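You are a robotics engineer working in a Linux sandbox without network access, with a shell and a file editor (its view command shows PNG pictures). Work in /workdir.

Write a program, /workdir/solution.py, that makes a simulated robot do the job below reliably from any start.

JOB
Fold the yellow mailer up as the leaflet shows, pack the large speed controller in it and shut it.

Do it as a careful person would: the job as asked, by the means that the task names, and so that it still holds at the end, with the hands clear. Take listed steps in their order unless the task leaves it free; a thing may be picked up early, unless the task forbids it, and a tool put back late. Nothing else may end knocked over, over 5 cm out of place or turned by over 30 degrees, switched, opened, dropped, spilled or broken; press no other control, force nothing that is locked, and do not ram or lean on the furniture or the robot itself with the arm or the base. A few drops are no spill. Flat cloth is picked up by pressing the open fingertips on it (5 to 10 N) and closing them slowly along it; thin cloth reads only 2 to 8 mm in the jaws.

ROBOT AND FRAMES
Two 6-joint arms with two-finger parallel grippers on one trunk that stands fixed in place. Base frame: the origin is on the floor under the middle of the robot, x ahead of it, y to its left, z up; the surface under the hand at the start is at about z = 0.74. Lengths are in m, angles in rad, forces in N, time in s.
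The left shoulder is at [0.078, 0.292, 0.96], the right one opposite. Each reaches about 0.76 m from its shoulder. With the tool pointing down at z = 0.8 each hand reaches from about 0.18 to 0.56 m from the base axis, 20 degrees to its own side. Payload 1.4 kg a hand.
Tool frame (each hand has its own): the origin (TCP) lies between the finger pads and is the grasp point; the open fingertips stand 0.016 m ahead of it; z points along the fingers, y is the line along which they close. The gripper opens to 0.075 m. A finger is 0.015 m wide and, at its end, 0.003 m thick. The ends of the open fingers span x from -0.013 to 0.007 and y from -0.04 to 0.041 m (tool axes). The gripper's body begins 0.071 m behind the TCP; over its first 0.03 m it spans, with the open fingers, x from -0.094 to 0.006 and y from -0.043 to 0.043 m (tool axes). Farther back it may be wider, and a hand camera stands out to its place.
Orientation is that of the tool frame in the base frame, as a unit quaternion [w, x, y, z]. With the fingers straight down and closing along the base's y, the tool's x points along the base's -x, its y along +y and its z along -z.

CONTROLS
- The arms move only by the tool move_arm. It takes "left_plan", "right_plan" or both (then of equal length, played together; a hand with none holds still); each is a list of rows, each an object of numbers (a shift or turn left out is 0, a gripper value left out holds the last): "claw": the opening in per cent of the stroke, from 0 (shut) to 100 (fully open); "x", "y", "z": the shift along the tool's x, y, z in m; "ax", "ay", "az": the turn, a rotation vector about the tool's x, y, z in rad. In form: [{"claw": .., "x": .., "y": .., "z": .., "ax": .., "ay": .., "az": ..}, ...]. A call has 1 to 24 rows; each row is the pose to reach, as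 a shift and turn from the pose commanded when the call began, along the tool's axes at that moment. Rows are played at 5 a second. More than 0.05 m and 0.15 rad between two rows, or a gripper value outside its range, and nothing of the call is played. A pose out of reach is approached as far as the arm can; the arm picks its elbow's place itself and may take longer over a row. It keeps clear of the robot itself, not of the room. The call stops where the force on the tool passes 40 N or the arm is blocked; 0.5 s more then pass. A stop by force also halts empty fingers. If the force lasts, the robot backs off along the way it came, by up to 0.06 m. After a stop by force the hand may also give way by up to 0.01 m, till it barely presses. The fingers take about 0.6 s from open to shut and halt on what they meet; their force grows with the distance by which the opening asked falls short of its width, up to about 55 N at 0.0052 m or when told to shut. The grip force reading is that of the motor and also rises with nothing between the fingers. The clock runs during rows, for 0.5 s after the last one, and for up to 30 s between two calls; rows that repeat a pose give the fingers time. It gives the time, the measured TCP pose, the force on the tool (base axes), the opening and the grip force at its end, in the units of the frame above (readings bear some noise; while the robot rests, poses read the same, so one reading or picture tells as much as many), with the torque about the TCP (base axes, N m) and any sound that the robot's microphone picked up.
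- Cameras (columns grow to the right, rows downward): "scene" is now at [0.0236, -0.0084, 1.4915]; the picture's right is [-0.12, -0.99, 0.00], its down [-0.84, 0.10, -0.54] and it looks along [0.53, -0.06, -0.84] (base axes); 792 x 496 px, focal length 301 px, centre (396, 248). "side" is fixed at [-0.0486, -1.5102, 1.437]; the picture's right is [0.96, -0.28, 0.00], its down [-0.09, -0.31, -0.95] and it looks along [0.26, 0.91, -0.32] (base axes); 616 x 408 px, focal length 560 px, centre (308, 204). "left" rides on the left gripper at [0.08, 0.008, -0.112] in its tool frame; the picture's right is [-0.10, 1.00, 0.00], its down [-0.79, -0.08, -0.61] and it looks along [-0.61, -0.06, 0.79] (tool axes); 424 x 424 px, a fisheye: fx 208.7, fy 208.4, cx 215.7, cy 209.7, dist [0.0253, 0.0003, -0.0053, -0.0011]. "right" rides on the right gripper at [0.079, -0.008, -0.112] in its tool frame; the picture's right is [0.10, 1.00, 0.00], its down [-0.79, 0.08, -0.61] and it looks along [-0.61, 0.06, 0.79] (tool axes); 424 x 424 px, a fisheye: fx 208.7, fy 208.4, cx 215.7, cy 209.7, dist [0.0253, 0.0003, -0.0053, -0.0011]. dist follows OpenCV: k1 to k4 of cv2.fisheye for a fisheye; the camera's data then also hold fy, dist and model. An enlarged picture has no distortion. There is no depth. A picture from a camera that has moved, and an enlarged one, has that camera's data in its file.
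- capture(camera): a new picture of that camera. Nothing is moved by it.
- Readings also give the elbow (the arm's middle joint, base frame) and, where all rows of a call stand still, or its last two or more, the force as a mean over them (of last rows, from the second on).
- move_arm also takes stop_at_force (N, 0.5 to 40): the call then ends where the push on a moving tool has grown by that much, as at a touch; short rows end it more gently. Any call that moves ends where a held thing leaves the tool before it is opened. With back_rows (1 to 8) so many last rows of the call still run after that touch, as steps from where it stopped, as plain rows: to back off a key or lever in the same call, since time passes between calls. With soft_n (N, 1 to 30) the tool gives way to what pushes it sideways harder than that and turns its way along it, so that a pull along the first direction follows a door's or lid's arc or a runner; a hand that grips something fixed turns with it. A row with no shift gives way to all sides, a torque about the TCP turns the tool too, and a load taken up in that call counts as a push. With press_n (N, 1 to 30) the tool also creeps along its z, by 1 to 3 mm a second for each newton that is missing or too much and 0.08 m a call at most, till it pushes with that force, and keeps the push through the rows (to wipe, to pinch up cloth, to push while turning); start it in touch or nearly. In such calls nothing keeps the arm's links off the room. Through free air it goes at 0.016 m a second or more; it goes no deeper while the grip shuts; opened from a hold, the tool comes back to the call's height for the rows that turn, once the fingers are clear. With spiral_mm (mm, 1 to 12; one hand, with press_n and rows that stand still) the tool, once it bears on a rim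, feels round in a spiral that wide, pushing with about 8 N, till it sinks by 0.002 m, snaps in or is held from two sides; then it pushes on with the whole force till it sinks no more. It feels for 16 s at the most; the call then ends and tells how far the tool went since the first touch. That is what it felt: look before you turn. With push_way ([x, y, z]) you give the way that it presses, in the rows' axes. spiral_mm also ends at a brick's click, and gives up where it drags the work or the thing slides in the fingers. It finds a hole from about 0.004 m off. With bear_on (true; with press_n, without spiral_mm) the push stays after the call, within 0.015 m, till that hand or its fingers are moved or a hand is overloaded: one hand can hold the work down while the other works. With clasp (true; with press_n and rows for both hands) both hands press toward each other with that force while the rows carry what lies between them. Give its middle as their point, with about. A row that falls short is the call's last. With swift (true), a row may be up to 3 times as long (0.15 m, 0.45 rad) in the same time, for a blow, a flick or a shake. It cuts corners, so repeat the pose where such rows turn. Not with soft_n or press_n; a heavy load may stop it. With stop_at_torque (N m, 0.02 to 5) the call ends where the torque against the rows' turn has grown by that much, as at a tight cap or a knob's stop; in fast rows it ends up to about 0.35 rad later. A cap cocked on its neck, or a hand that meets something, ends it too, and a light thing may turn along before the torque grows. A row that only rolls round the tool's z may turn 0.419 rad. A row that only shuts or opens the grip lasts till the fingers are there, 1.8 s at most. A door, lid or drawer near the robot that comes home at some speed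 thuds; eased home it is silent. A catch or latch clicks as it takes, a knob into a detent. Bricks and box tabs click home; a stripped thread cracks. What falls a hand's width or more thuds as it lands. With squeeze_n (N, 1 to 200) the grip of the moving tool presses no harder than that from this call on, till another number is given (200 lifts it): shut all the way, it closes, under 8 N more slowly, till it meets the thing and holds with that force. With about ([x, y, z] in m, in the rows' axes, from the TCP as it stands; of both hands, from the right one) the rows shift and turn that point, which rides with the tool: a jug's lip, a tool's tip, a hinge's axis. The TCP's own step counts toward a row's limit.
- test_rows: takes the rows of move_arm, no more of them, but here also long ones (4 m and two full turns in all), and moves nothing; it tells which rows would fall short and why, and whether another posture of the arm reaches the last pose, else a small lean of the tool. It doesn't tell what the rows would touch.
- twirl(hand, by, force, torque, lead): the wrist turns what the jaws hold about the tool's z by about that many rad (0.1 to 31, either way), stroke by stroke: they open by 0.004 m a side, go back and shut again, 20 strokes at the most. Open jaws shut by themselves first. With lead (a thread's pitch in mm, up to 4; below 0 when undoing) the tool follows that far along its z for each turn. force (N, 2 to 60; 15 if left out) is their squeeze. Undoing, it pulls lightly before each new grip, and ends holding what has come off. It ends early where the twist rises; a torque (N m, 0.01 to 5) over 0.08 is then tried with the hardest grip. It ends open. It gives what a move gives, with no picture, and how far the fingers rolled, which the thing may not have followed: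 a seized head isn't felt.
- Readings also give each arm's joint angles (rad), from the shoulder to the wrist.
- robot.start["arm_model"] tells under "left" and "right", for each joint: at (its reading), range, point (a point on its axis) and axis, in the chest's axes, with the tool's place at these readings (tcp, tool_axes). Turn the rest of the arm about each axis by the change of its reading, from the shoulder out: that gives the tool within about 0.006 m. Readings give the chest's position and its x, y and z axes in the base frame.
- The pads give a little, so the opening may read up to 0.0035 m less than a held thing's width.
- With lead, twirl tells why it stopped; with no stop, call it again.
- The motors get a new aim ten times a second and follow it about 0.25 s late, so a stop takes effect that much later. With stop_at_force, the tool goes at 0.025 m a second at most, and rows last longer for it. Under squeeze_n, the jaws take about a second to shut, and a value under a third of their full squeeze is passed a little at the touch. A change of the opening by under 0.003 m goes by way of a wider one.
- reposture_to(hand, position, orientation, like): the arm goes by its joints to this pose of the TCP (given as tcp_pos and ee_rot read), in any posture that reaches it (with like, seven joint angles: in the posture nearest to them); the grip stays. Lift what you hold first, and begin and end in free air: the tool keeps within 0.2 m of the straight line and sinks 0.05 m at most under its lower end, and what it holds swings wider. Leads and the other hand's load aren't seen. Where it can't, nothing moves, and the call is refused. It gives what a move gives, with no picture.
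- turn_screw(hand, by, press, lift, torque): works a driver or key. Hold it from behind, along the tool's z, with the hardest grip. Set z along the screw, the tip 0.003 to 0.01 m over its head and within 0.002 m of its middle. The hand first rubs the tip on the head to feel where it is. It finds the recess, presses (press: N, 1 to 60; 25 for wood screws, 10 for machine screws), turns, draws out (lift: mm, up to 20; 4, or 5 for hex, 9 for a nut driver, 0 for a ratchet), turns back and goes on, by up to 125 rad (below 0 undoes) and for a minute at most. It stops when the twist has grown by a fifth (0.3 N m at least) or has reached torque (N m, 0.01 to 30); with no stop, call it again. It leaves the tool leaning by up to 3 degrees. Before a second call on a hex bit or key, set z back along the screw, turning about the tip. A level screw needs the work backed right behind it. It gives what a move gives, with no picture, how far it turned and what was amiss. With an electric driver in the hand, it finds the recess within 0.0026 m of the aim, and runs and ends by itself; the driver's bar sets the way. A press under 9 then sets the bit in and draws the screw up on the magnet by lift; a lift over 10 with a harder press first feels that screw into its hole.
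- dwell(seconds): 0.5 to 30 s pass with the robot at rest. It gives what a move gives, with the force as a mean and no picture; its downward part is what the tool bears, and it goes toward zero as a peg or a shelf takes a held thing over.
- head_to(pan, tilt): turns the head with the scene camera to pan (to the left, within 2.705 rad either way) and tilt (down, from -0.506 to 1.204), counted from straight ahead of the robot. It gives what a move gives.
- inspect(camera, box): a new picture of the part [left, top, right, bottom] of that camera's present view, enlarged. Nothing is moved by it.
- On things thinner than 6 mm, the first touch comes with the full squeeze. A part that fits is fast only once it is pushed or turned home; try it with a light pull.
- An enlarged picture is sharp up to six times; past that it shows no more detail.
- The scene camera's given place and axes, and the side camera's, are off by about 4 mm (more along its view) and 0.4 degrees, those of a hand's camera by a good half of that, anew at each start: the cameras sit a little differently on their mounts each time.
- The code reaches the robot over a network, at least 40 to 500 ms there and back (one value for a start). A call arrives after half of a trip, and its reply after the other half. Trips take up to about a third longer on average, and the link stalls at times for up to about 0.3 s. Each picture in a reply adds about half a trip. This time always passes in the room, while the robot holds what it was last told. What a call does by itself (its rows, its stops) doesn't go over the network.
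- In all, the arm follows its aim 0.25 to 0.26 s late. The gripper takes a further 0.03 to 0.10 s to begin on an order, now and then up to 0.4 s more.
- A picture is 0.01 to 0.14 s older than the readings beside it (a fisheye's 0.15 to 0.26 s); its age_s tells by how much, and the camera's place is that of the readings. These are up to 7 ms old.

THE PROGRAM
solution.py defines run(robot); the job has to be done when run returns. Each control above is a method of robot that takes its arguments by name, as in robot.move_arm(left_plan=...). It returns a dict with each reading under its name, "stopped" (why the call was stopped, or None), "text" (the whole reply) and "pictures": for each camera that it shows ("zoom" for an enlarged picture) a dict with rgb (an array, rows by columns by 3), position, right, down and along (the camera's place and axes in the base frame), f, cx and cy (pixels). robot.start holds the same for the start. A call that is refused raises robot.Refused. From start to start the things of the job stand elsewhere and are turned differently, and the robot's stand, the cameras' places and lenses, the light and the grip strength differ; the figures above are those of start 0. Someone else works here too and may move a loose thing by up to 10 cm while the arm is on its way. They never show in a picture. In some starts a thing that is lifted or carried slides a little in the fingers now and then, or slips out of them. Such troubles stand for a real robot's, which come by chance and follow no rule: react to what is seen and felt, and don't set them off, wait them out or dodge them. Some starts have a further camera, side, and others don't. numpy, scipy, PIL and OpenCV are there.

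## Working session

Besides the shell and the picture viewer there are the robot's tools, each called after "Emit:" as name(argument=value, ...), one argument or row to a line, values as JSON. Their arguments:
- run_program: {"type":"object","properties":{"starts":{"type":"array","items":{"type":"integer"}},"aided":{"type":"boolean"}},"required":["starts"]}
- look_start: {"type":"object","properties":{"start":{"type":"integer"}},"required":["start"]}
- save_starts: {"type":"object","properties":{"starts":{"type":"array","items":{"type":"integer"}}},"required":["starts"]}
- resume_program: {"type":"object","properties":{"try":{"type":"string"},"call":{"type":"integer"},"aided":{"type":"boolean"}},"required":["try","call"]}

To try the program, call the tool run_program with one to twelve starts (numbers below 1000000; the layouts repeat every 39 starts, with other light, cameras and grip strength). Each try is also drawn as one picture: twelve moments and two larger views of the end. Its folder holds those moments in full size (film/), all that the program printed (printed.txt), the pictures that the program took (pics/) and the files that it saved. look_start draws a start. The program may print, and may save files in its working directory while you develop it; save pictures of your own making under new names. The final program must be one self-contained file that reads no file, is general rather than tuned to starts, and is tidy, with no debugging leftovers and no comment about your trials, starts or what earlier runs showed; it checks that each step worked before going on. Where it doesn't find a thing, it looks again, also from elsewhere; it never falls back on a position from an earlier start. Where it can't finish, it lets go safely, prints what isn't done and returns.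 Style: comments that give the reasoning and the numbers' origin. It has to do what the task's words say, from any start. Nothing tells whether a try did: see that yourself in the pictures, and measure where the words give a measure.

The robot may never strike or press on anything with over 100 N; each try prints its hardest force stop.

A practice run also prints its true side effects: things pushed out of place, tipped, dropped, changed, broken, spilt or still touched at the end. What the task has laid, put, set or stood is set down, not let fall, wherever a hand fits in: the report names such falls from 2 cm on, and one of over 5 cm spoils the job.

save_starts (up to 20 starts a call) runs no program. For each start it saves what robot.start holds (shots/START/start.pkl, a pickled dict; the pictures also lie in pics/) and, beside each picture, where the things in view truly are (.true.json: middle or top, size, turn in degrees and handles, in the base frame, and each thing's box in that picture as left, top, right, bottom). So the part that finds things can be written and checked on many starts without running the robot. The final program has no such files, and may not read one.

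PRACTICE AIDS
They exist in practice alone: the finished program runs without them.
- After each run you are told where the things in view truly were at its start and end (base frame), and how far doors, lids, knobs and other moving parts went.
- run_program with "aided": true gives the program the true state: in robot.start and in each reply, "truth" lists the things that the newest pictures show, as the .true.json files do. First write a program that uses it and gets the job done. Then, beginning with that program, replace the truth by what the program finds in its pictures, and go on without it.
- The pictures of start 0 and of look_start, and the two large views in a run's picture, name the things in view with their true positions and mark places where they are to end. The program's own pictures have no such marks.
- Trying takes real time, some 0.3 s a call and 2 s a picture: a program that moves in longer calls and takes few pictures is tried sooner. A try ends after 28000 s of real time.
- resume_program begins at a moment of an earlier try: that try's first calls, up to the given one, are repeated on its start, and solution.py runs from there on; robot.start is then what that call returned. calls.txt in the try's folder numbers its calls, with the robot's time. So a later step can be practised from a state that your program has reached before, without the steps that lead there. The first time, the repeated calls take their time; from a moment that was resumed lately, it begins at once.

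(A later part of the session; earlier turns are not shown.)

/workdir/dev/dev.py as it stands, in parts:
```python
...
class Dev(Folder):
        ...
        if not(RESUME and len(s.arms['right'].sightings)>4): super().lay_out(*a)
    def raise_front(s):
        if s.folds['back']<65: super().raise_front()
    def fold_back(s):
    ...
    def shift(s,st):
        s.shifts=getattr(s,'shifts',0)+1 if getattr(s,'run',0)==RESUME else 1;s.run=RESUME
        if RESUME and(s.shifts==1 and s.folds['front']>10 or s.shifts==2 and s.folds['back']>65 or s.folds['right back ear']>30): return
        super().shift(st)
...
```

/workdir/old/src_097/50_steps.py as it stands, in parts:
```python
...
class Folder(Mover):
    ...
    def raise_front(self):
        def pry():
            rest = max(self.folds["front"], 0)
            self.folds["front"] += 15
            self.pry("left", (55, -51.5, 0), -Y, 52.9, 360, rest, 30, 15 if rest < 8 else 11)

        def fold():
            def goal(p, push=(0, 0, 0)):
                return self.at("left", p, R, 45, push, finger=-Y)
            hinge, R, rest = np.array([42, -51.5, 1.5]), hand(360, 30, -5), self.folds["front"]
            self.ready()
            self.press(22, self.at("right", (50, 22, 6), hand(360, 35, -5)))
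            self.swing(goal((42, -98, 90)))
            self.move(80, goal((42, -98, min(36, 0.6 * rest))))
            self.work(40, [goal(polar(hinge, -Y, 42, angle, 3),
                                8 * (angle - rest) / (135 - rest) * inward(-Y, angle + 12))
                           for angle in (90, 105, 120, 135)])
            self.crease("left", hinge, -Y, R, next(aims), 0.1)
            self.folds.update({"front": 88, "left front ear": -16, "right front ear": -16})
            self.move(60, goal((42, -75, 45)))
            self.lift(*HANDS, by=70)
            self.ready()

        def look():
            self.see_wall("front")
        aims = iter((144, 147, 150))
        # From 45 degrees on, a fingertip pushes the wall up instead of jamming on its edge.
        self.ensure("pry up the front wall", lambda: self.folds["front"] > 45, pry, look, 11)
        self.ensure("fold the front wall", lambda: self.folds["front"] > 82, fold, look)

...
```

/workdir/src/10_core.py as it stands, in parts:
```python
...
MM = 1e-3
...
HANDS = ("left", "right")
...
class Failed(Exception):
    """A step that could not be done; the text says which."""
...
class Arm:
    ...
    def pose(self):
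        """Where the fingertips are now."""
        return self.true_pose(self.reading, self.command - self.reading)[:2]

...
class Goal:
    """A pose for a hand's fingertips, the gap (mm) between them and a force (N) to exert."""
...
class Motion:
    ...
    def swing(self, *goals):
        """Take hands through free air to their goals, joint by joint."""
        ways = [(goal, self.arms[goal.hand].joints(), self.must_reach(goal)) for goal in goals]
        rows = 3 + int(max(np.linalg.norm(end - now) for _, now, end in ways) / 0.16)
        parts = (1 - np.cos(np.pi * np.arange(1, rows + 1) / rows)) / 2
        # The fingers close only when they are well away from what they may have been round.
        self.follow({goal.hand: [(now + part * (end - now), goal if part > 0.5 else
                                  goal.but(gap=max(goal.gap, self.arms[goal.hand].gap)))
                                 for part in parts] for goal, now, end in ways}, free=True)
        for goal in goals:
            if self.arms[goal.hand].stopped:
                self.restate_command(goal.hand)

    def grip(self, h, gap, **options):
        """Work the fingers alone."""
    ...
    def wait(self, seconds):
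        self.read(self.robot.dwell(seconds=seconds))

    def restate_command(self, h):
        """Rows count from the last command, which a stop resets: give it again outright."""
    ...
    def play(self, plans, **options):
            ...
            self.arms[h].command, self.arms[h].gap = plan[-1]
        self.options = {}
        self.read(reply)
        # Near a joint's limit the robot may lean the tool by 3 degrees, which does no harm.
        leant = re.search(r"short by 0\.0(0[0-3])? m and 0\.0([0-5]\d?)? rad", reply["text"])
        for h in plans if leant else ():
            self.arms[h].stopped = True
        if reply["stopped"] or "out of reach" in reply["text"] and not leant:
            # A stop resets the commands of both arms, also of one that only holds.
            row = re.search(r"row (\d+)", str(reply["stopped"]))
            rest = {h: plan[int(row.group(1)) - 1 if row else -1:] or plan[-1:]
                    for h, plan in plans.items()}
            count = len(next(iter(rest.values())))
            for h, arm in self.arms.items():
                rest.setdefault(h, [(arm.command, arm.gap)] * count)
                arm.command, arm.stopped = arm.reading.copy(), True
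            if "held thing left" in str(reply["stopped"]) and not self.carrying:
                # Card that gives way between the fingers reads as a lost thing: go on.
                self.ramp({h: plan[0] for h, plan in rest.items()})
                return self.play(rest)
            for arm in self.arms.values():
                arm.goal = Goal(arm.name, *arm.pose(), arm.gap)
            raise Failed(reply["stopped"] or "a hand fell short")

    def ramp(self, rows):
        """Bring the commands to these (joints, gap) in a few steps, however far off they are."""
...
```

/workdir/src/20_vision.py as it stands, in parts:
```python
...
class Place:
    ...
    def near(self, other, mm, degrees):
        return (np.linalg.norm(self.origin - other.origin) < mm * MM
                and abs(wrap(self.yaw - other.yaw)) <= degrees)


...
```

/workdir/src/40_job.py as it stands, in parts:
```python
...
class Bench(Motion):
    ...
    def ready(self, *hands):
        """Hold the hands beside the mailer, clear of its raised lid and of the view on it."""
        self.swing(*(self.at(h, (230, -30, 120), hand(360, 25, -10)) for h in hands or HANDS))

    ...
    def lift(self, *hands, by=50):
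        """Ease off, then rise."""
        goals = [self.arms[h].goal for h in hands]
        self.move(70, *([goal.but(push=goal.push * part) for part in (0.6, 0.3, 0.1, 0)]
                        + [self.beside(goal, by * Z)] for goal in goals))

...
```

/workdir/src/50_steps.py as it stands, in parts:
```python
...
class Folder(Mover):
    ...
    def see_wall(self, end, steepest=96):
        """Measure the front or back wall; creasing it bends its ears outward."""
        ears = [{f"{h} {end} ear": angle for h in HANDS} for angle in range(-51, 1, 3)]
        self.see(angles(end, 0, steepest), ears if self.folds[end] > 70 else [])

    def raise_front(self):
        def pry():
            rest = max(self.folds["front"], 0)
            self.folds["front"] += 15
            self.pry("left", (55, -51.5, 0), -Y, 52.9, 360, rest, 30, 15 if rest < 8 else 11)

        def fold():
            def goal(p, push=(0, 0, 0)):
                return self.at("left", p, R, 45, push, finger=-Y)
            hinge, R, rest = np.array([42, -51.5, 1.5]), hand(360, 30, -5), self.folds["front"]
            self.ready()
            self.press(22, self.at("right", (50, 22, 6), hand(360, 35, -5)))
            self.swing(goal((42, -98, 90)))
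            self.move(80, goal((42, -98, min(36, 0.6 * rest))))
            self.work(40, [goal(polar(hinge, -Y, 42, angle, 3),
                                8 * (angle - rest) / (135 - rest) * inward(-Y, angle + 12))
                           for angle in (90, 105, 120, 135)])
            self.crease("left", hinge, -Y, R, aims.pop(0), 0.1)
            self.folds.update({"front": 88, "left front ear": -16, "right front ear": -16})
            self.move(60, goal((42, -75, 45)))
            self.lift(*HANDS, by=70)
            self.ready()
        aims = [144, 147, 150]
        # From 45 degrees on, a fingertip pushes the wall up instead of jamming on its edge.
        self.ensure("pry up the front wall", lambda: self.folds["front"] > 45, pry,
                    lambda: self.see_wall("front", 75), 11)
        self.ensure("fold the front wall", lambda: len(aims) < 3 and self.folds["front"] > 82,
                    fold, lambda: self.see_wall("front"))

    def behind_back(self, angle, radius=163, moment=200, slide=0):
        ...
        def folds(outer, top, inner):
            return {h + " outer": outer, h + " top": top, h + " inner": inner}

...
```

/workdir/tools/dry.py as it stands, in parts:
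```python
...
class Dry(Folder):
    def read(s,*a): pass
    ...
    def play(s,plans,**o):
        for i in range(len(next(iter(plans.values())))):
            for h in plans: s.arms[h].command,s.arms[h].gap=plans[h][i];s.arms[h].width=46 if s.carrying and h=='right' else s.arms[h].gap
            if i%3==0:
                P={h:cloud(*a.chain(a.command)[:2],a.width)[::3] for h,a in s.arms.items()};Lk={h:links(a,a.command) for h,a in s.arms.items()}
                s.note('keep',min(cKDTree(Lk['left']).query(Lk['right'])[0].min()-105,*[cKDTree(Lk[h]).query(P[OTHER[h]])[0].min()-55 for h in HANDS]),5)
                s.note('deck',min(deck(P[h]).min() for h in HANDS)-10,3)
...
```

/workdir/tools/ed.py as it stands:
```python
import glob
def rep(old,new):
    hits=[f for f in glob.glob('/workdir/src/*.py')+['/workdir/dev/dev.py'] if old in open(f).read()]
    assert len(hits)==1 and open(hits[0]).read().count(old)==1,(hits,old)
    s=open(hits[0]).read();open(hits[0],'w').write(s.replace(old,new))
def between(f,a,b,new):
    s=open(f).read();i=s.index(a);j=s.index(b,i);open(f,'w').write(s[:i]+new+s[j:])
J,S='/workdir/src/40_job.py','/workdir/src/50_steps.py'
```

```bash
cd /workdir && PYTHONPATH=tools python3 - <<'EOF'
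from ed import *
rep('''        for goal in goals:
            if self.arms[goal.hand].stopped:
                self.restate_command(goal.hand)
''','''        for goal in goals:
            arm = self.arms[goal.hand]
            if arm.stopped or np.linalg.norm(arm.pose()[0] - goal.p) > 15 * MM:
                self.restate_command(goal.hand)
''')
rep('''        self.read(self.robot.dwell(seconds=seconds))
''','''        reply = self.robot.dwell(seconds=seconds)
        self.read(reply)
        if reply["stopped"]:
            self.note_stop()
            raise Failed(reply["stopped"])

    def note_stop(self):
        """A stop resets the commands of both arms, also of one that only holds."""
        for arm in self.arms.values():
            arm.command, arm.stopped = arm.reading.copy(), True
            arm.goal = Goal(arm.name, *arm.pose(), arm.gap)
''')
rep('''            # A stop resets the commands of both arms, also of one that only holds.
            row = re.search(r"row (\\d+)", str(reply["stopped"]))
            rest = {h: plan[int(row.group(1)) - 1 if row else -1:] or plan[-1:]
                    for h, plan in plans.items()}
            count = len(next(iter(rest.values())))
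            for h, arm in self.arms.items():
                rest.setdefault(h, [(arm.command, arm.gap)] * count)
                arm.command, arm.stopped = arm.reading.copy(), True
            if "held thing left" in str(reply["stopped"]) and not self.carrying:
                # Card that gives way between the fingers reads as a lost thing: go on.
                self.ramp({h: plan[0] for h, plan in rest.items()})
                return self.play(rest)
            for arm in self.arms.values():
                arm.goal = Goal(arm.name, *arm.pose(), arm.gap)
            raise Failed(reply["stopped"] or "a hand fell short")
''','''            # Card that gives way between the fingers reads as a lost thing.
            if "held thing left" in str(reply["stopped"]) and not self.carrying:
                return self.play_on(plans, reply["stopped"])
            self.note_stop()
            raise Failed(reply["stopped"] or "a hand fell short")

    def play_on(self, plans, stop):
        """Play what a harmless stop has left of the plans."""
        row = re.search(r"row (\\d+)", stop)
        rest = {h: plan[int(row.group(1)) - 1 if row else -1:] or plan[-1:]
                for h, plan in plans.items()}
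        count = len(next(iter(rest.values())))
        goals = [arm.goal for arm in self.arms.values()]
        for h, arm in self.arms.items():
            rest.setdefault(h, [(arm.command, arm.gap)] * count)
        self.note_stop()
        for goal in goals:
            self.arms[goal.hand].goal = goal
        self.ramp({h: plan[0] for h, plan in rest.items()})
        self.play(rest)
''')
rep('''    def raise_front(self):
        def pry():
''','''    def raise_front(self, station):
        def pry():
''')
rep('''            self.lift(*HANDS, by=70)
            self.ready()
        aims = [144, 147, 150]
''','''            self.lift(*HANDS, by=70)
            self.ready()

        def look():
            self.see_wall("front", 75)
            if not self.place.near(station, 25, 8):     # a jolt has shoved it
                self.shift(station)
        aims = [144, 147, 150]
''')
rep('''lambda: self.folds["front"] > 45, pry,
                    lambda: self.see_wall("front", 75), 11)''','''lambda: self.folds["front"] > 45, pry, look, 11)''')
EOF
sed -i 's/def raise_front(s):/def raise_front(s,st):/; s/super().raise_front()/super().raise_front(st)/' dev/dev.py; grep -n "raise_front" tools/*.py | cut -c1-200; sed -n '/    def pack/,$p' src/50_steps.py; cat src/60_run.py
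```

```text
    def pack(self):
        def is_inside():
            x, y, _ = self.place.to_own(self.controller.origin)
            return abs(x) < 35 and -8 < y < 45      # which leaves wings and flap their way down

        def step():
            if self.controller.near(self.place, 90, 180):
                self.swing(self.at("right", (0, -70, 100), hand(270, 0, -30), 60))
            else:
                self.clear_controller([], [self.place])
            # At this lean the hand fits between the front wall and the upright lid.
            R = hand(270, 0, -self.pick_controller([30]))
            # Low over the table, over the side wall in front of the wing, and in.
            way = [(150, -15, 30), (145, -38, 84), (0, -38, 84)]
            if not self.controller.near(self.place, 90, 180):
                self.move(90, [self.at("right", p, R) for p in way + [(0, -4, 72)]])
            self.settle("right")
            self.set_controller_down(self.at("right", (0, -4, 13), R))
            self.move(120, [self.at("right", (x, -70, 100), R, 60) for x in (0, 150)])
            self.ready("right")

        def look():
            self.see()
            self.find_controller()
        self.find_controller()
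        self.ensure("pack the speed controller", is_inside, step, look, 4)

    def way_behind(self):
        """Round the box's left corner, with the wrist kept away from what stands behind it."""
        return [self.at("left", (178, 75, 65), hand(270, 50, -12)),
                self.at("left", (28, 78, 25), hand(270, 50, -4))]

    def plant_backstop(self):
        """Stand the left fingers on the table behind the box, which is too light to stay put."""
        stop, (far, near) = self.at("left", (8, 61, 5), hand(270, 50, 1)), self.way_behind()
        self.swing(far)
        self.move(100, [near, stop.but(6 * Z)], free=True)
        self.settle("left")
        self.move(15, [stop.but(push=-force * Z) for force in (0, 6, 12)])

    def clear_backstop(self):
        self.lift("left", by=8)
        self.move(100, self.way_behind()[::-1])
        self.ready()

    def fold_flap(self):
        """Take the tuck flap between the fingers and turn it forward about its crease.

        It is bent no further than the tuck needs, since its spring is what holds the lid shut.
        """
        def goal(angle, gap, effort=0, radius=7):
            crease = (-15, np.interp(angle, (25, 80), (58, 68)), 154)
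            return self.at("right", polar(crease, Y, radius, 90 + angle), tilted(angle, 38), gap,
                           1.5 * effort * (Y - Z))

        def step():
            self.plant_backstop()
            self.swing(self.beside(goal(8, 50), (100, 0, 40)))
            self.move(80, [self.beside(goal(8, 50), (20, 0, 30)), goal(8, 50)], free=True)
            self.move(60, [goal(8, gap) for gap in (40, 30, 22, 15, 10, 6)])
            self.folds["flap"] = 45
            top = max([70] + [a for a in range(74, 87, 4) if self.reach(goal(a, 0)) is not None])
            self.move(70, [goal(25, 4.5, 0.5)] + [goal(angle, 4.5, 1) for angle in (40, 55, top)])
            self.wait(2)
            self.move(70, [goal(55, 6, 0.5), goal(44, 12)])
            self.grip("right", 25)
            self.move(70, goal(44, 25, radius=75))
            self.move(120, self.beside(goal(44, 25, radius=75), (130, -30, 0)))
            self.clear_backstop()
        self.ensure("fold the tuck flap", lambda: self.folds["flap"] > 33, step,
                    lambda: self.see(angles("lid", -12, 45), angles("flap", 0, 70)))

    def straddle(self, lid, flap, gap=48, inward_force=0, closing_force=0, off=0):
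        """The lower finger on the flap; at last, the upper one laps 12 mm over the lid's edge.

        The flap's angle depends on how near to the lid's hinge it is pushed.  A fingertip would
        slip down a steep flap, so at first the finger lies nearly level, across the flap's edge.
        """
        tilt = np.interp(lid + flap, (82, 100, 117, 135, 176), (76, 42, 12, 21, 62))
        edge = polar(on_lid(lid, 99.6), Y, 47.5, 90 + lid + flap)
        p = polar(edge, Y, -17.5, 90 + max(lid + flap, tilt + 8),
                  off + np.interp(lid + flap, (85, 120), (4.5, 3)))
        to_hinge = unit(on_lid(0, 0) - p)
        return self.at("right", p, tilted(tilt, 24), gap,
                       inward_force * to_hinge + closing_force * np.cross(to_hinge, X), finger=-Y)

    def felt_lid(self):
        """The lid's angle, from where the upper finger lies on it."""
        _, y, z = self.tips("right", finger=Y) - on_lid(0, 0)
        return np.degrees(np.arctan2(-y, z - 2))

    def on_top(self, lid, radius=72, gap=50, tilt=0, down=0):
        """The rear finger on the lid, the other in front of the box."""
        return self.at("right", on_lid(lid, radius, 3), tilted(tilt, 24), gap, -down * Z, finger=Y)

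    def tuck(self):
        """Draw the lid down by its flap, and steer the flap's edge inside the front wall."""
        def steer(lid, flap, gap, force, closing=1.4):
            """Go on, and give by how many mm the flap is short of its bend."""
            goal = self.straddle(lid, flap, gap, force, closing)
            self.move(30, goal.but(goal.R @ lead))
            lag = (goal.p - self.arms["right"].pose()[0]) / MM
            if np.linalg.norm(lag) > 20:
                raise Failed("the lid does not come down")
            lead[:] += 0.6 * lag @ goal.R       # card differs in stiffness
            from_hinge = (self.tips("right", finger=-Y) - on_lid(0, 0))[1:]
            return np.hypot(*from_hinge) - np.hypot(*from_hinge + (lag @ self.place.R)[1:])

        def slide_back(mm):
            self.place = Place(*self.place.to_base(mm * Y)[:2], self.place.yaw)
        rest, bent = self.folds["back"] + self.folds["lid"] - 90, self.folds["flap"]
        # The box will slide till it meets the backstop, whose fingertips are then at y = 59.4.
        lead, slack = np.zeros(3), self.tips("left")[1] - 59.4
        slide_back(min(slack, 0))
        self.swing(self.beside(self.straddle(rest, bent, off=25), (130, 0, 0)))
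        self.move(100, [self.straddle(rest, bent, off=off) for off in (25, 10)], free=True)
        self.settle("right", within=2)
        self.move(30, [self.straddle(rest, bent), self.straddle(rest + 2, bent + 10, 48, 1, 0.5)])
        # From 45 degrees on, the upper finger keeps the lid from rising.
        for lid, flap, gap, force in ((7, 72, 48, 2), (12, 86, 48, 2.8), (22, 94, 48, 3.2),
                                      (36, 98, 39, 3.2), (46, 104, 31, 3.2), (53, 108, 29, 3.2)):
            if lid > 45:
                slide_back(max(slack, 0) / 2)
            if flap > bent + 12:
                short = steer(max(lid, min(1.4 * rest + 7, 53)), flap, gap, force)
        # The flap's edge passes the wall's top with the lid at 64 degrees, and is inside it if
        # bent by over 104; a millimetre at the finger makes two degrees.
        for _ in range(3):
            if short > 0.8:
                short = steer(53, 108, 29, 3.2)
        for closing in (2.2, 3, 4, 5):      # the wings rub on the side walls
            if self.felt_lid() < 70:
                steer(73, 106, 29, 3.2, closing)
        # Tipping the hand upright takes the lower finger off the flap and out of the way.
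        self.move(30, [self.on_top(self.felt_lid(), *stage)
                       for stage in ((80, 27, 45, 2), (77, 33, 20, 2), (72, 50, 0, 3))])

    def seen_lid(self):
        """The lid's angle from upright, if that is over 60 degrees.

        From above, a lid that is ajar hides the gap; so a hand's camera looks across the top.
        """
        self.swing(self.at("left", (135, -15, 45), hand(360, 40), STROKE))
        picture = self.hand_picture("left")
        self.ready("left")

        def is_card(lid, x):
            points = self.place.to_base([on_lid(lid, r, 1.5) + x * X for r in range(70, 96, 5)])
            return is_yellow(picture.sample(picture.project(points)[None])).mean() >= 0.5
        # An open lid shows by its near wing; else its far edge is where the card ends.
        if any(is_card(lid, -55) and is_card(lid + 5, -55) for lid in range(0, 51, 5)):
            return None
        return next((lid for lid in range(90, 60, -1) if not is_card(lid, 87)), None)

    def shut(self):
        def step():
            self.plant_backstop()
            if self.folds["lid"] < 68:
                self.tuck()
            else:               # its flap is in, but it has risen again
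                self.swing(self.beside(self.on_top(70), 40 * Z))
            self.move(30, self.on_top(92, 68, 70, -8, 10))
            self.wait(20)       # so long does the lid's crease go on setting
            self.lift("right", by=40)
            self.move(120, self.beside(self.arms["right"].goal, (130, -30, 10)))
            self.clear_backstop()

        def look():
            lid = self.seen_lid()
            if lid:
                self.folds.update(lid=lid, flap=178 - lid)
                self.see()
                self.folds["lid"] = lid
            else:
                self.folds.update(lid=45, flap=60)
                self.see([{"lid": lid, "flap": flap}
                          for lid in range(-6, 59, 4) for flap in range(30, 100, 8)])
        self.ensure("shut the lid", lambda: self.folds["lid"] > 85, step, look, 4)

    def do_job(self):
        self.survey()
        back, front, rest = self.stations()
        self.lay_out(back, [front, rest])
        self.loosen_back()
        for h in HANDS:
            self.loosen(h)
        self.lift_back()
        self.shift(front)
        self.raise_front()
        self.shift(back)
        self.fold_back()
        self.shift(rest)
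        for fold in (self.fold_ears, self.fold_side, self.fold_wing):
            self.find_controller()
            self.clear_controller([], [self.place])
            for h in ("right", "left"):
                fold(h)
        self.pack()
        self.fold_flap()
        self.shut()
        self.park()


def run(robot):
    folder = Folder(robot)
    try:
        folder.do_job()
        print("The mailer is folded, the speed controller is in it and the lid is shut.")
    except (Failed, robot.Refused) as error:
        print(f"The mailer is not packed and shut: {error}.")
        with suppress(Failed, robot.Refused):
            folder.back_off()
```

```bash
cd /workdir && grep -n "raise_front" src/*.py dev/dev.py && grep -n "def pry" -A48 src/50_steps.py && grep -n "def raise_front" -A45 src/50_steps.py
```

```text
src/50_steps.py:115:    def raise_front(self, station):
src/50_steps.py:607:        self.raise_front()
dev/dev.py:87:    def raise_front(s,st):
dev/dev.py:88:        if s.folds['back']<65: super().raise_front(st)
43:    def pry(self, h, hinge, out, length, bearing, rest=0, top=28, squeeze=15):
44-        """Raise a panel that no finger fits under.
45-
46-        One finger stands on the card behind the crease, the other squeezes the panel's cut
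47-        edge, and the hand tips over the first to carry that edge up.
48-        """
49-        reach, rise = length * np.cos(np.radians(rest)), length * np.sin(np.radians(rest))
50-        behind = min(70 - reach - 0.1 * rise, 50)   # leaves the outer finger 5 mm beyond the edge
51-
52-        def goal(lean, width, gap, force):
53-            return self.at(h, polar(hinge - behind * out + 4.5 * Z, out, width / 2, lean),
54-                           turn(np.cross(out, Z), lean) @ hand(bearing), gap, -force * Z)
55-
56-        def squeezing(lean):
57-            across = rise + 1.5 + behind * np.sin(np.radians(lean))
58-            width = behind * np.cos(np.radians(lean)) + np.sqrt(max(length**2 - across**2, 0))
59-            return goal(lean, width, 7.5, 22)
60-        self.press(22, goal(-3, STROKE, STROKE, 0), above=30 + rise, within=1.5)
61-        self.options = {"squeeze_n": squeeze}
62-        self.move(20, squeezing(-3))
63-        self.wait(0.5)
64-        with suppress(Failed):      # a steep panel snaps upright, and the jolt may stop the hand
65-            self.move(25, [squeezing(lean) for lean in np.linspace(0, top, 4)[1:]])
66-        self.move(60, [goal(top, gap, gap, force) for gap, force in
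67-                       zip(np.linspace(self.arms[h].width, STROKE, 4)[1:], (22, 22, 16))])
68-        self.options = {"squeeze_n": 200}
69-        self.lift(h, by=15)
70-        self.move(80, goal(12, STROKE, STROKE, 0).but((42 + 1.2 * rise) * Z))
71-        self.park(h)
72-
73-    def loosen(self, h):
74-        """Pry up the end of a side wall, so that a finger can get under it later."""
75-        name = h + " inner"
76-
77-        def step():
78-            self.folds[name] = 6
79-            # Beside the tab: on the side that suits the reach, and keeps the camera off the deck.
80-            self.pry(h, (140, 25 if self.place.x < 0.345 else -25, 0), X, 53.7, 270)
81-        self.ensure(f"loosen the {h} wall", lambda: self.folds[name] > 3.5, step, self.see)
82-
83-    def loosen_back(self):
84-        """The same for the back wall, by its ear, since the lid hangs on its own edge."""
85-        def step():
86-            self.folds["back"] = 5
87-            self.pry("left", (96, 51.5, 0), Y, 49, 355, top=26)
88-        self.ensure("loosen the back wall", lambda: self.folds["back"] > 3.5, step, self.see, 6)
89-
90-    def crease(self, h, hinge, out, R, aim, downward):
91-        """Press a wall down toward the floor till it is bent to aim, and let it rise.
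--
116:        def pry():
117-            rest = max(self.folds["front"], 0)
118-            self.folds["front"] += 15
119-            self.pry("left", (55, -51.5, 0), -Y, 52.9, 360, rest, 30, 15 if rest < 8 else 11)
120-
121-        def fold():
122-            def goal(p, push=(0, 0, 0)):
123-                return self.at("left", p, R, 45, push, finger=-Y)
124-            hinge, R, rest = np.array([42, -51.5, 1.5]), hand(360, 30, -5), self.folds["front"]
125-            self.ready()
126-            self.press(22, self.at("right", (50, 22, 6), hand(360, 35, -5)))
127-            self.swing(goal((42, -98, 90)))
128-            self.move(80, goal((42, -98, min(36, 0.6 * rest))))
129-            self.work(40, [goal(polar(hinge, -Y, 42, angle, 3),
130-                                8 * (angle - rest) / (135 - rest) * inward(-Y, angle + 12))
131-                           for angle in (90, 105, 120, 135)])
132-            self.crease("left", hinge, -Y, R, aims.pop(0), 0.1)
133-            self.folds.update({"front": 88, "left front ear": -16, "right front ear": -16})
134-            self.move(60, goal((42, -75, 45)))
135-            self.lift(*HANDS, by=70)
136-            self.ready()
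137-
138-        def look():
139-            self.see_wall("front", 75)
140-            if not self.place.near(station, 25, 8):     # a jolt has shoved it
141-                self.shift(station)
142-        aims = [144, 147, 150]
143-        # From 45 degrees on, a fingertip pushes the wall up instead of jamming on its edge.
144-        self.ensure("pry up the front wall", lambda: self.folds["front"] > 45, pry, look, 11)
145-        self.ensure("fold the front wall", lambda: len(aims) < 3 and self.folds["front"] > 82,
146-                    fold, lambda: self.see_wall("front"))
147-
148-    def behind_back(self, angle, radius=163, moment=200, slide=0):
149-        """The left fingers under the back wall and the lid, which rise as one."""
150-        way = inward(Y, angle) + slide * inward(Y, angle + 90)
151-        return self.at("left", polar(back_hinge(angle), Y, radius, angle, 5), back_axes(angle),
152-                       push=moment / radius * way)
153-
154-    def lift_back(self):
155-        """Swing the back wall up by the lid, whose length keeps the force small.
156-
157-        It stays half way, which makes the mailer shorter and leaves room over its front wall.
158-        """
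159-        def step():
160-            self.press(16, self.at("right", (30, 5, 6), hand(360, 28, -14)), above=65)
161-            # In under the tuck flap from its side, behind the wing.
162-            self.swing(self.at("left", (95, 217, 60), R))
163-            self.move(60, self.at("left", (85, 217, 9), R), free=True)
164-            self.settle("left")
115:    def raise_front(self, station):
116-        def pry():
117-            rest = max(self.folds["front"], 0)
118-            self.folds["front"] += 15
119-            self.pry("left", (55, -51.5, 0), -Y, 52.9, 360, rest, 30, 15 if rest < 8 else 11)
120-
121-        def fold():
122-            def goal(p, push=(0, 0, 0)):
123-                return self.at("left", p, R, 45, push, finger=-Y)
124-            hinge, R, rest = np.array([42, -51.5, 1.5]), hand(360, 30, -5), self.folds["front"]
125-            self.ready()
126-            self.press(22, self.at("right", (50, 22, 6), hand(360, 35, -5)))
127-            self.swing(goal((42, -98, 90)))
128-            self.move(80, goal((42, -98, min(36, 0.6 * rest))))
129-            self.work(40, [goal(polar(hinge, -Y, 42, angle, 3),
130-                                8 * (angle - rest) / (135 - rest) * inward(-Y, angle + 12))
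131-                           for angle in (90, 105, 120, 135)])
132-            self.crease("left", hinge, -Y, R, aims.pop(0), 0.1)
133-            self.folds.update({"front": 88, "left front ear": -16, "right front ear": -16})
134-            self.move(60, goal((42, -75, 45)))
135-            self.lift(*HANDS, by=70)
136-            self.ready()
137-
138-        def look():
139-            self.see_wall("front", 75)
140-            if not self.place.near(station, 25, 8):     # a jolt has shoved it
141-                self.shift(station)
142-        aims = [144, 147, 150]
143-        # From 45 degrees on, a fingertip pushes the wall up instead of jamming on its edge.
144-        self.ensure("pry up the front wall", lambda: self.folds["front"] > 45, pry, look, 11)
145-        self.ensure("fold the front wall", lambda: len(aims) < 3 and self.folds["front"] > 82,
146-                    fold, lambda: self.see_wall("front"))
147-
148-    def behind_back(self, angle, radius=163, moment=200, slide=0):
149-        """The left fingers under the back wall and the lid, which rise as one."""
150-        way = inward(Y, angle) + slide * inward(Y, angle + 90)
151-        return self.at("left", polar(back_hinge(angle), Y, radius, angle, 5), back_axes(angle),
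152-                       push=moment / radius * way)
153-
154-    def lift_back(self):
155-        """Swing the back wall up by the lid, whose length keeps the force small.
156-
157-        It stays half way, which makes the mailer shorter and leaves room over its front wall.
158-        """
159-        def step():
160-            self.press(16, self.at("right", (30, 5, 6), hand(360, 28, -14)), above=65)
```

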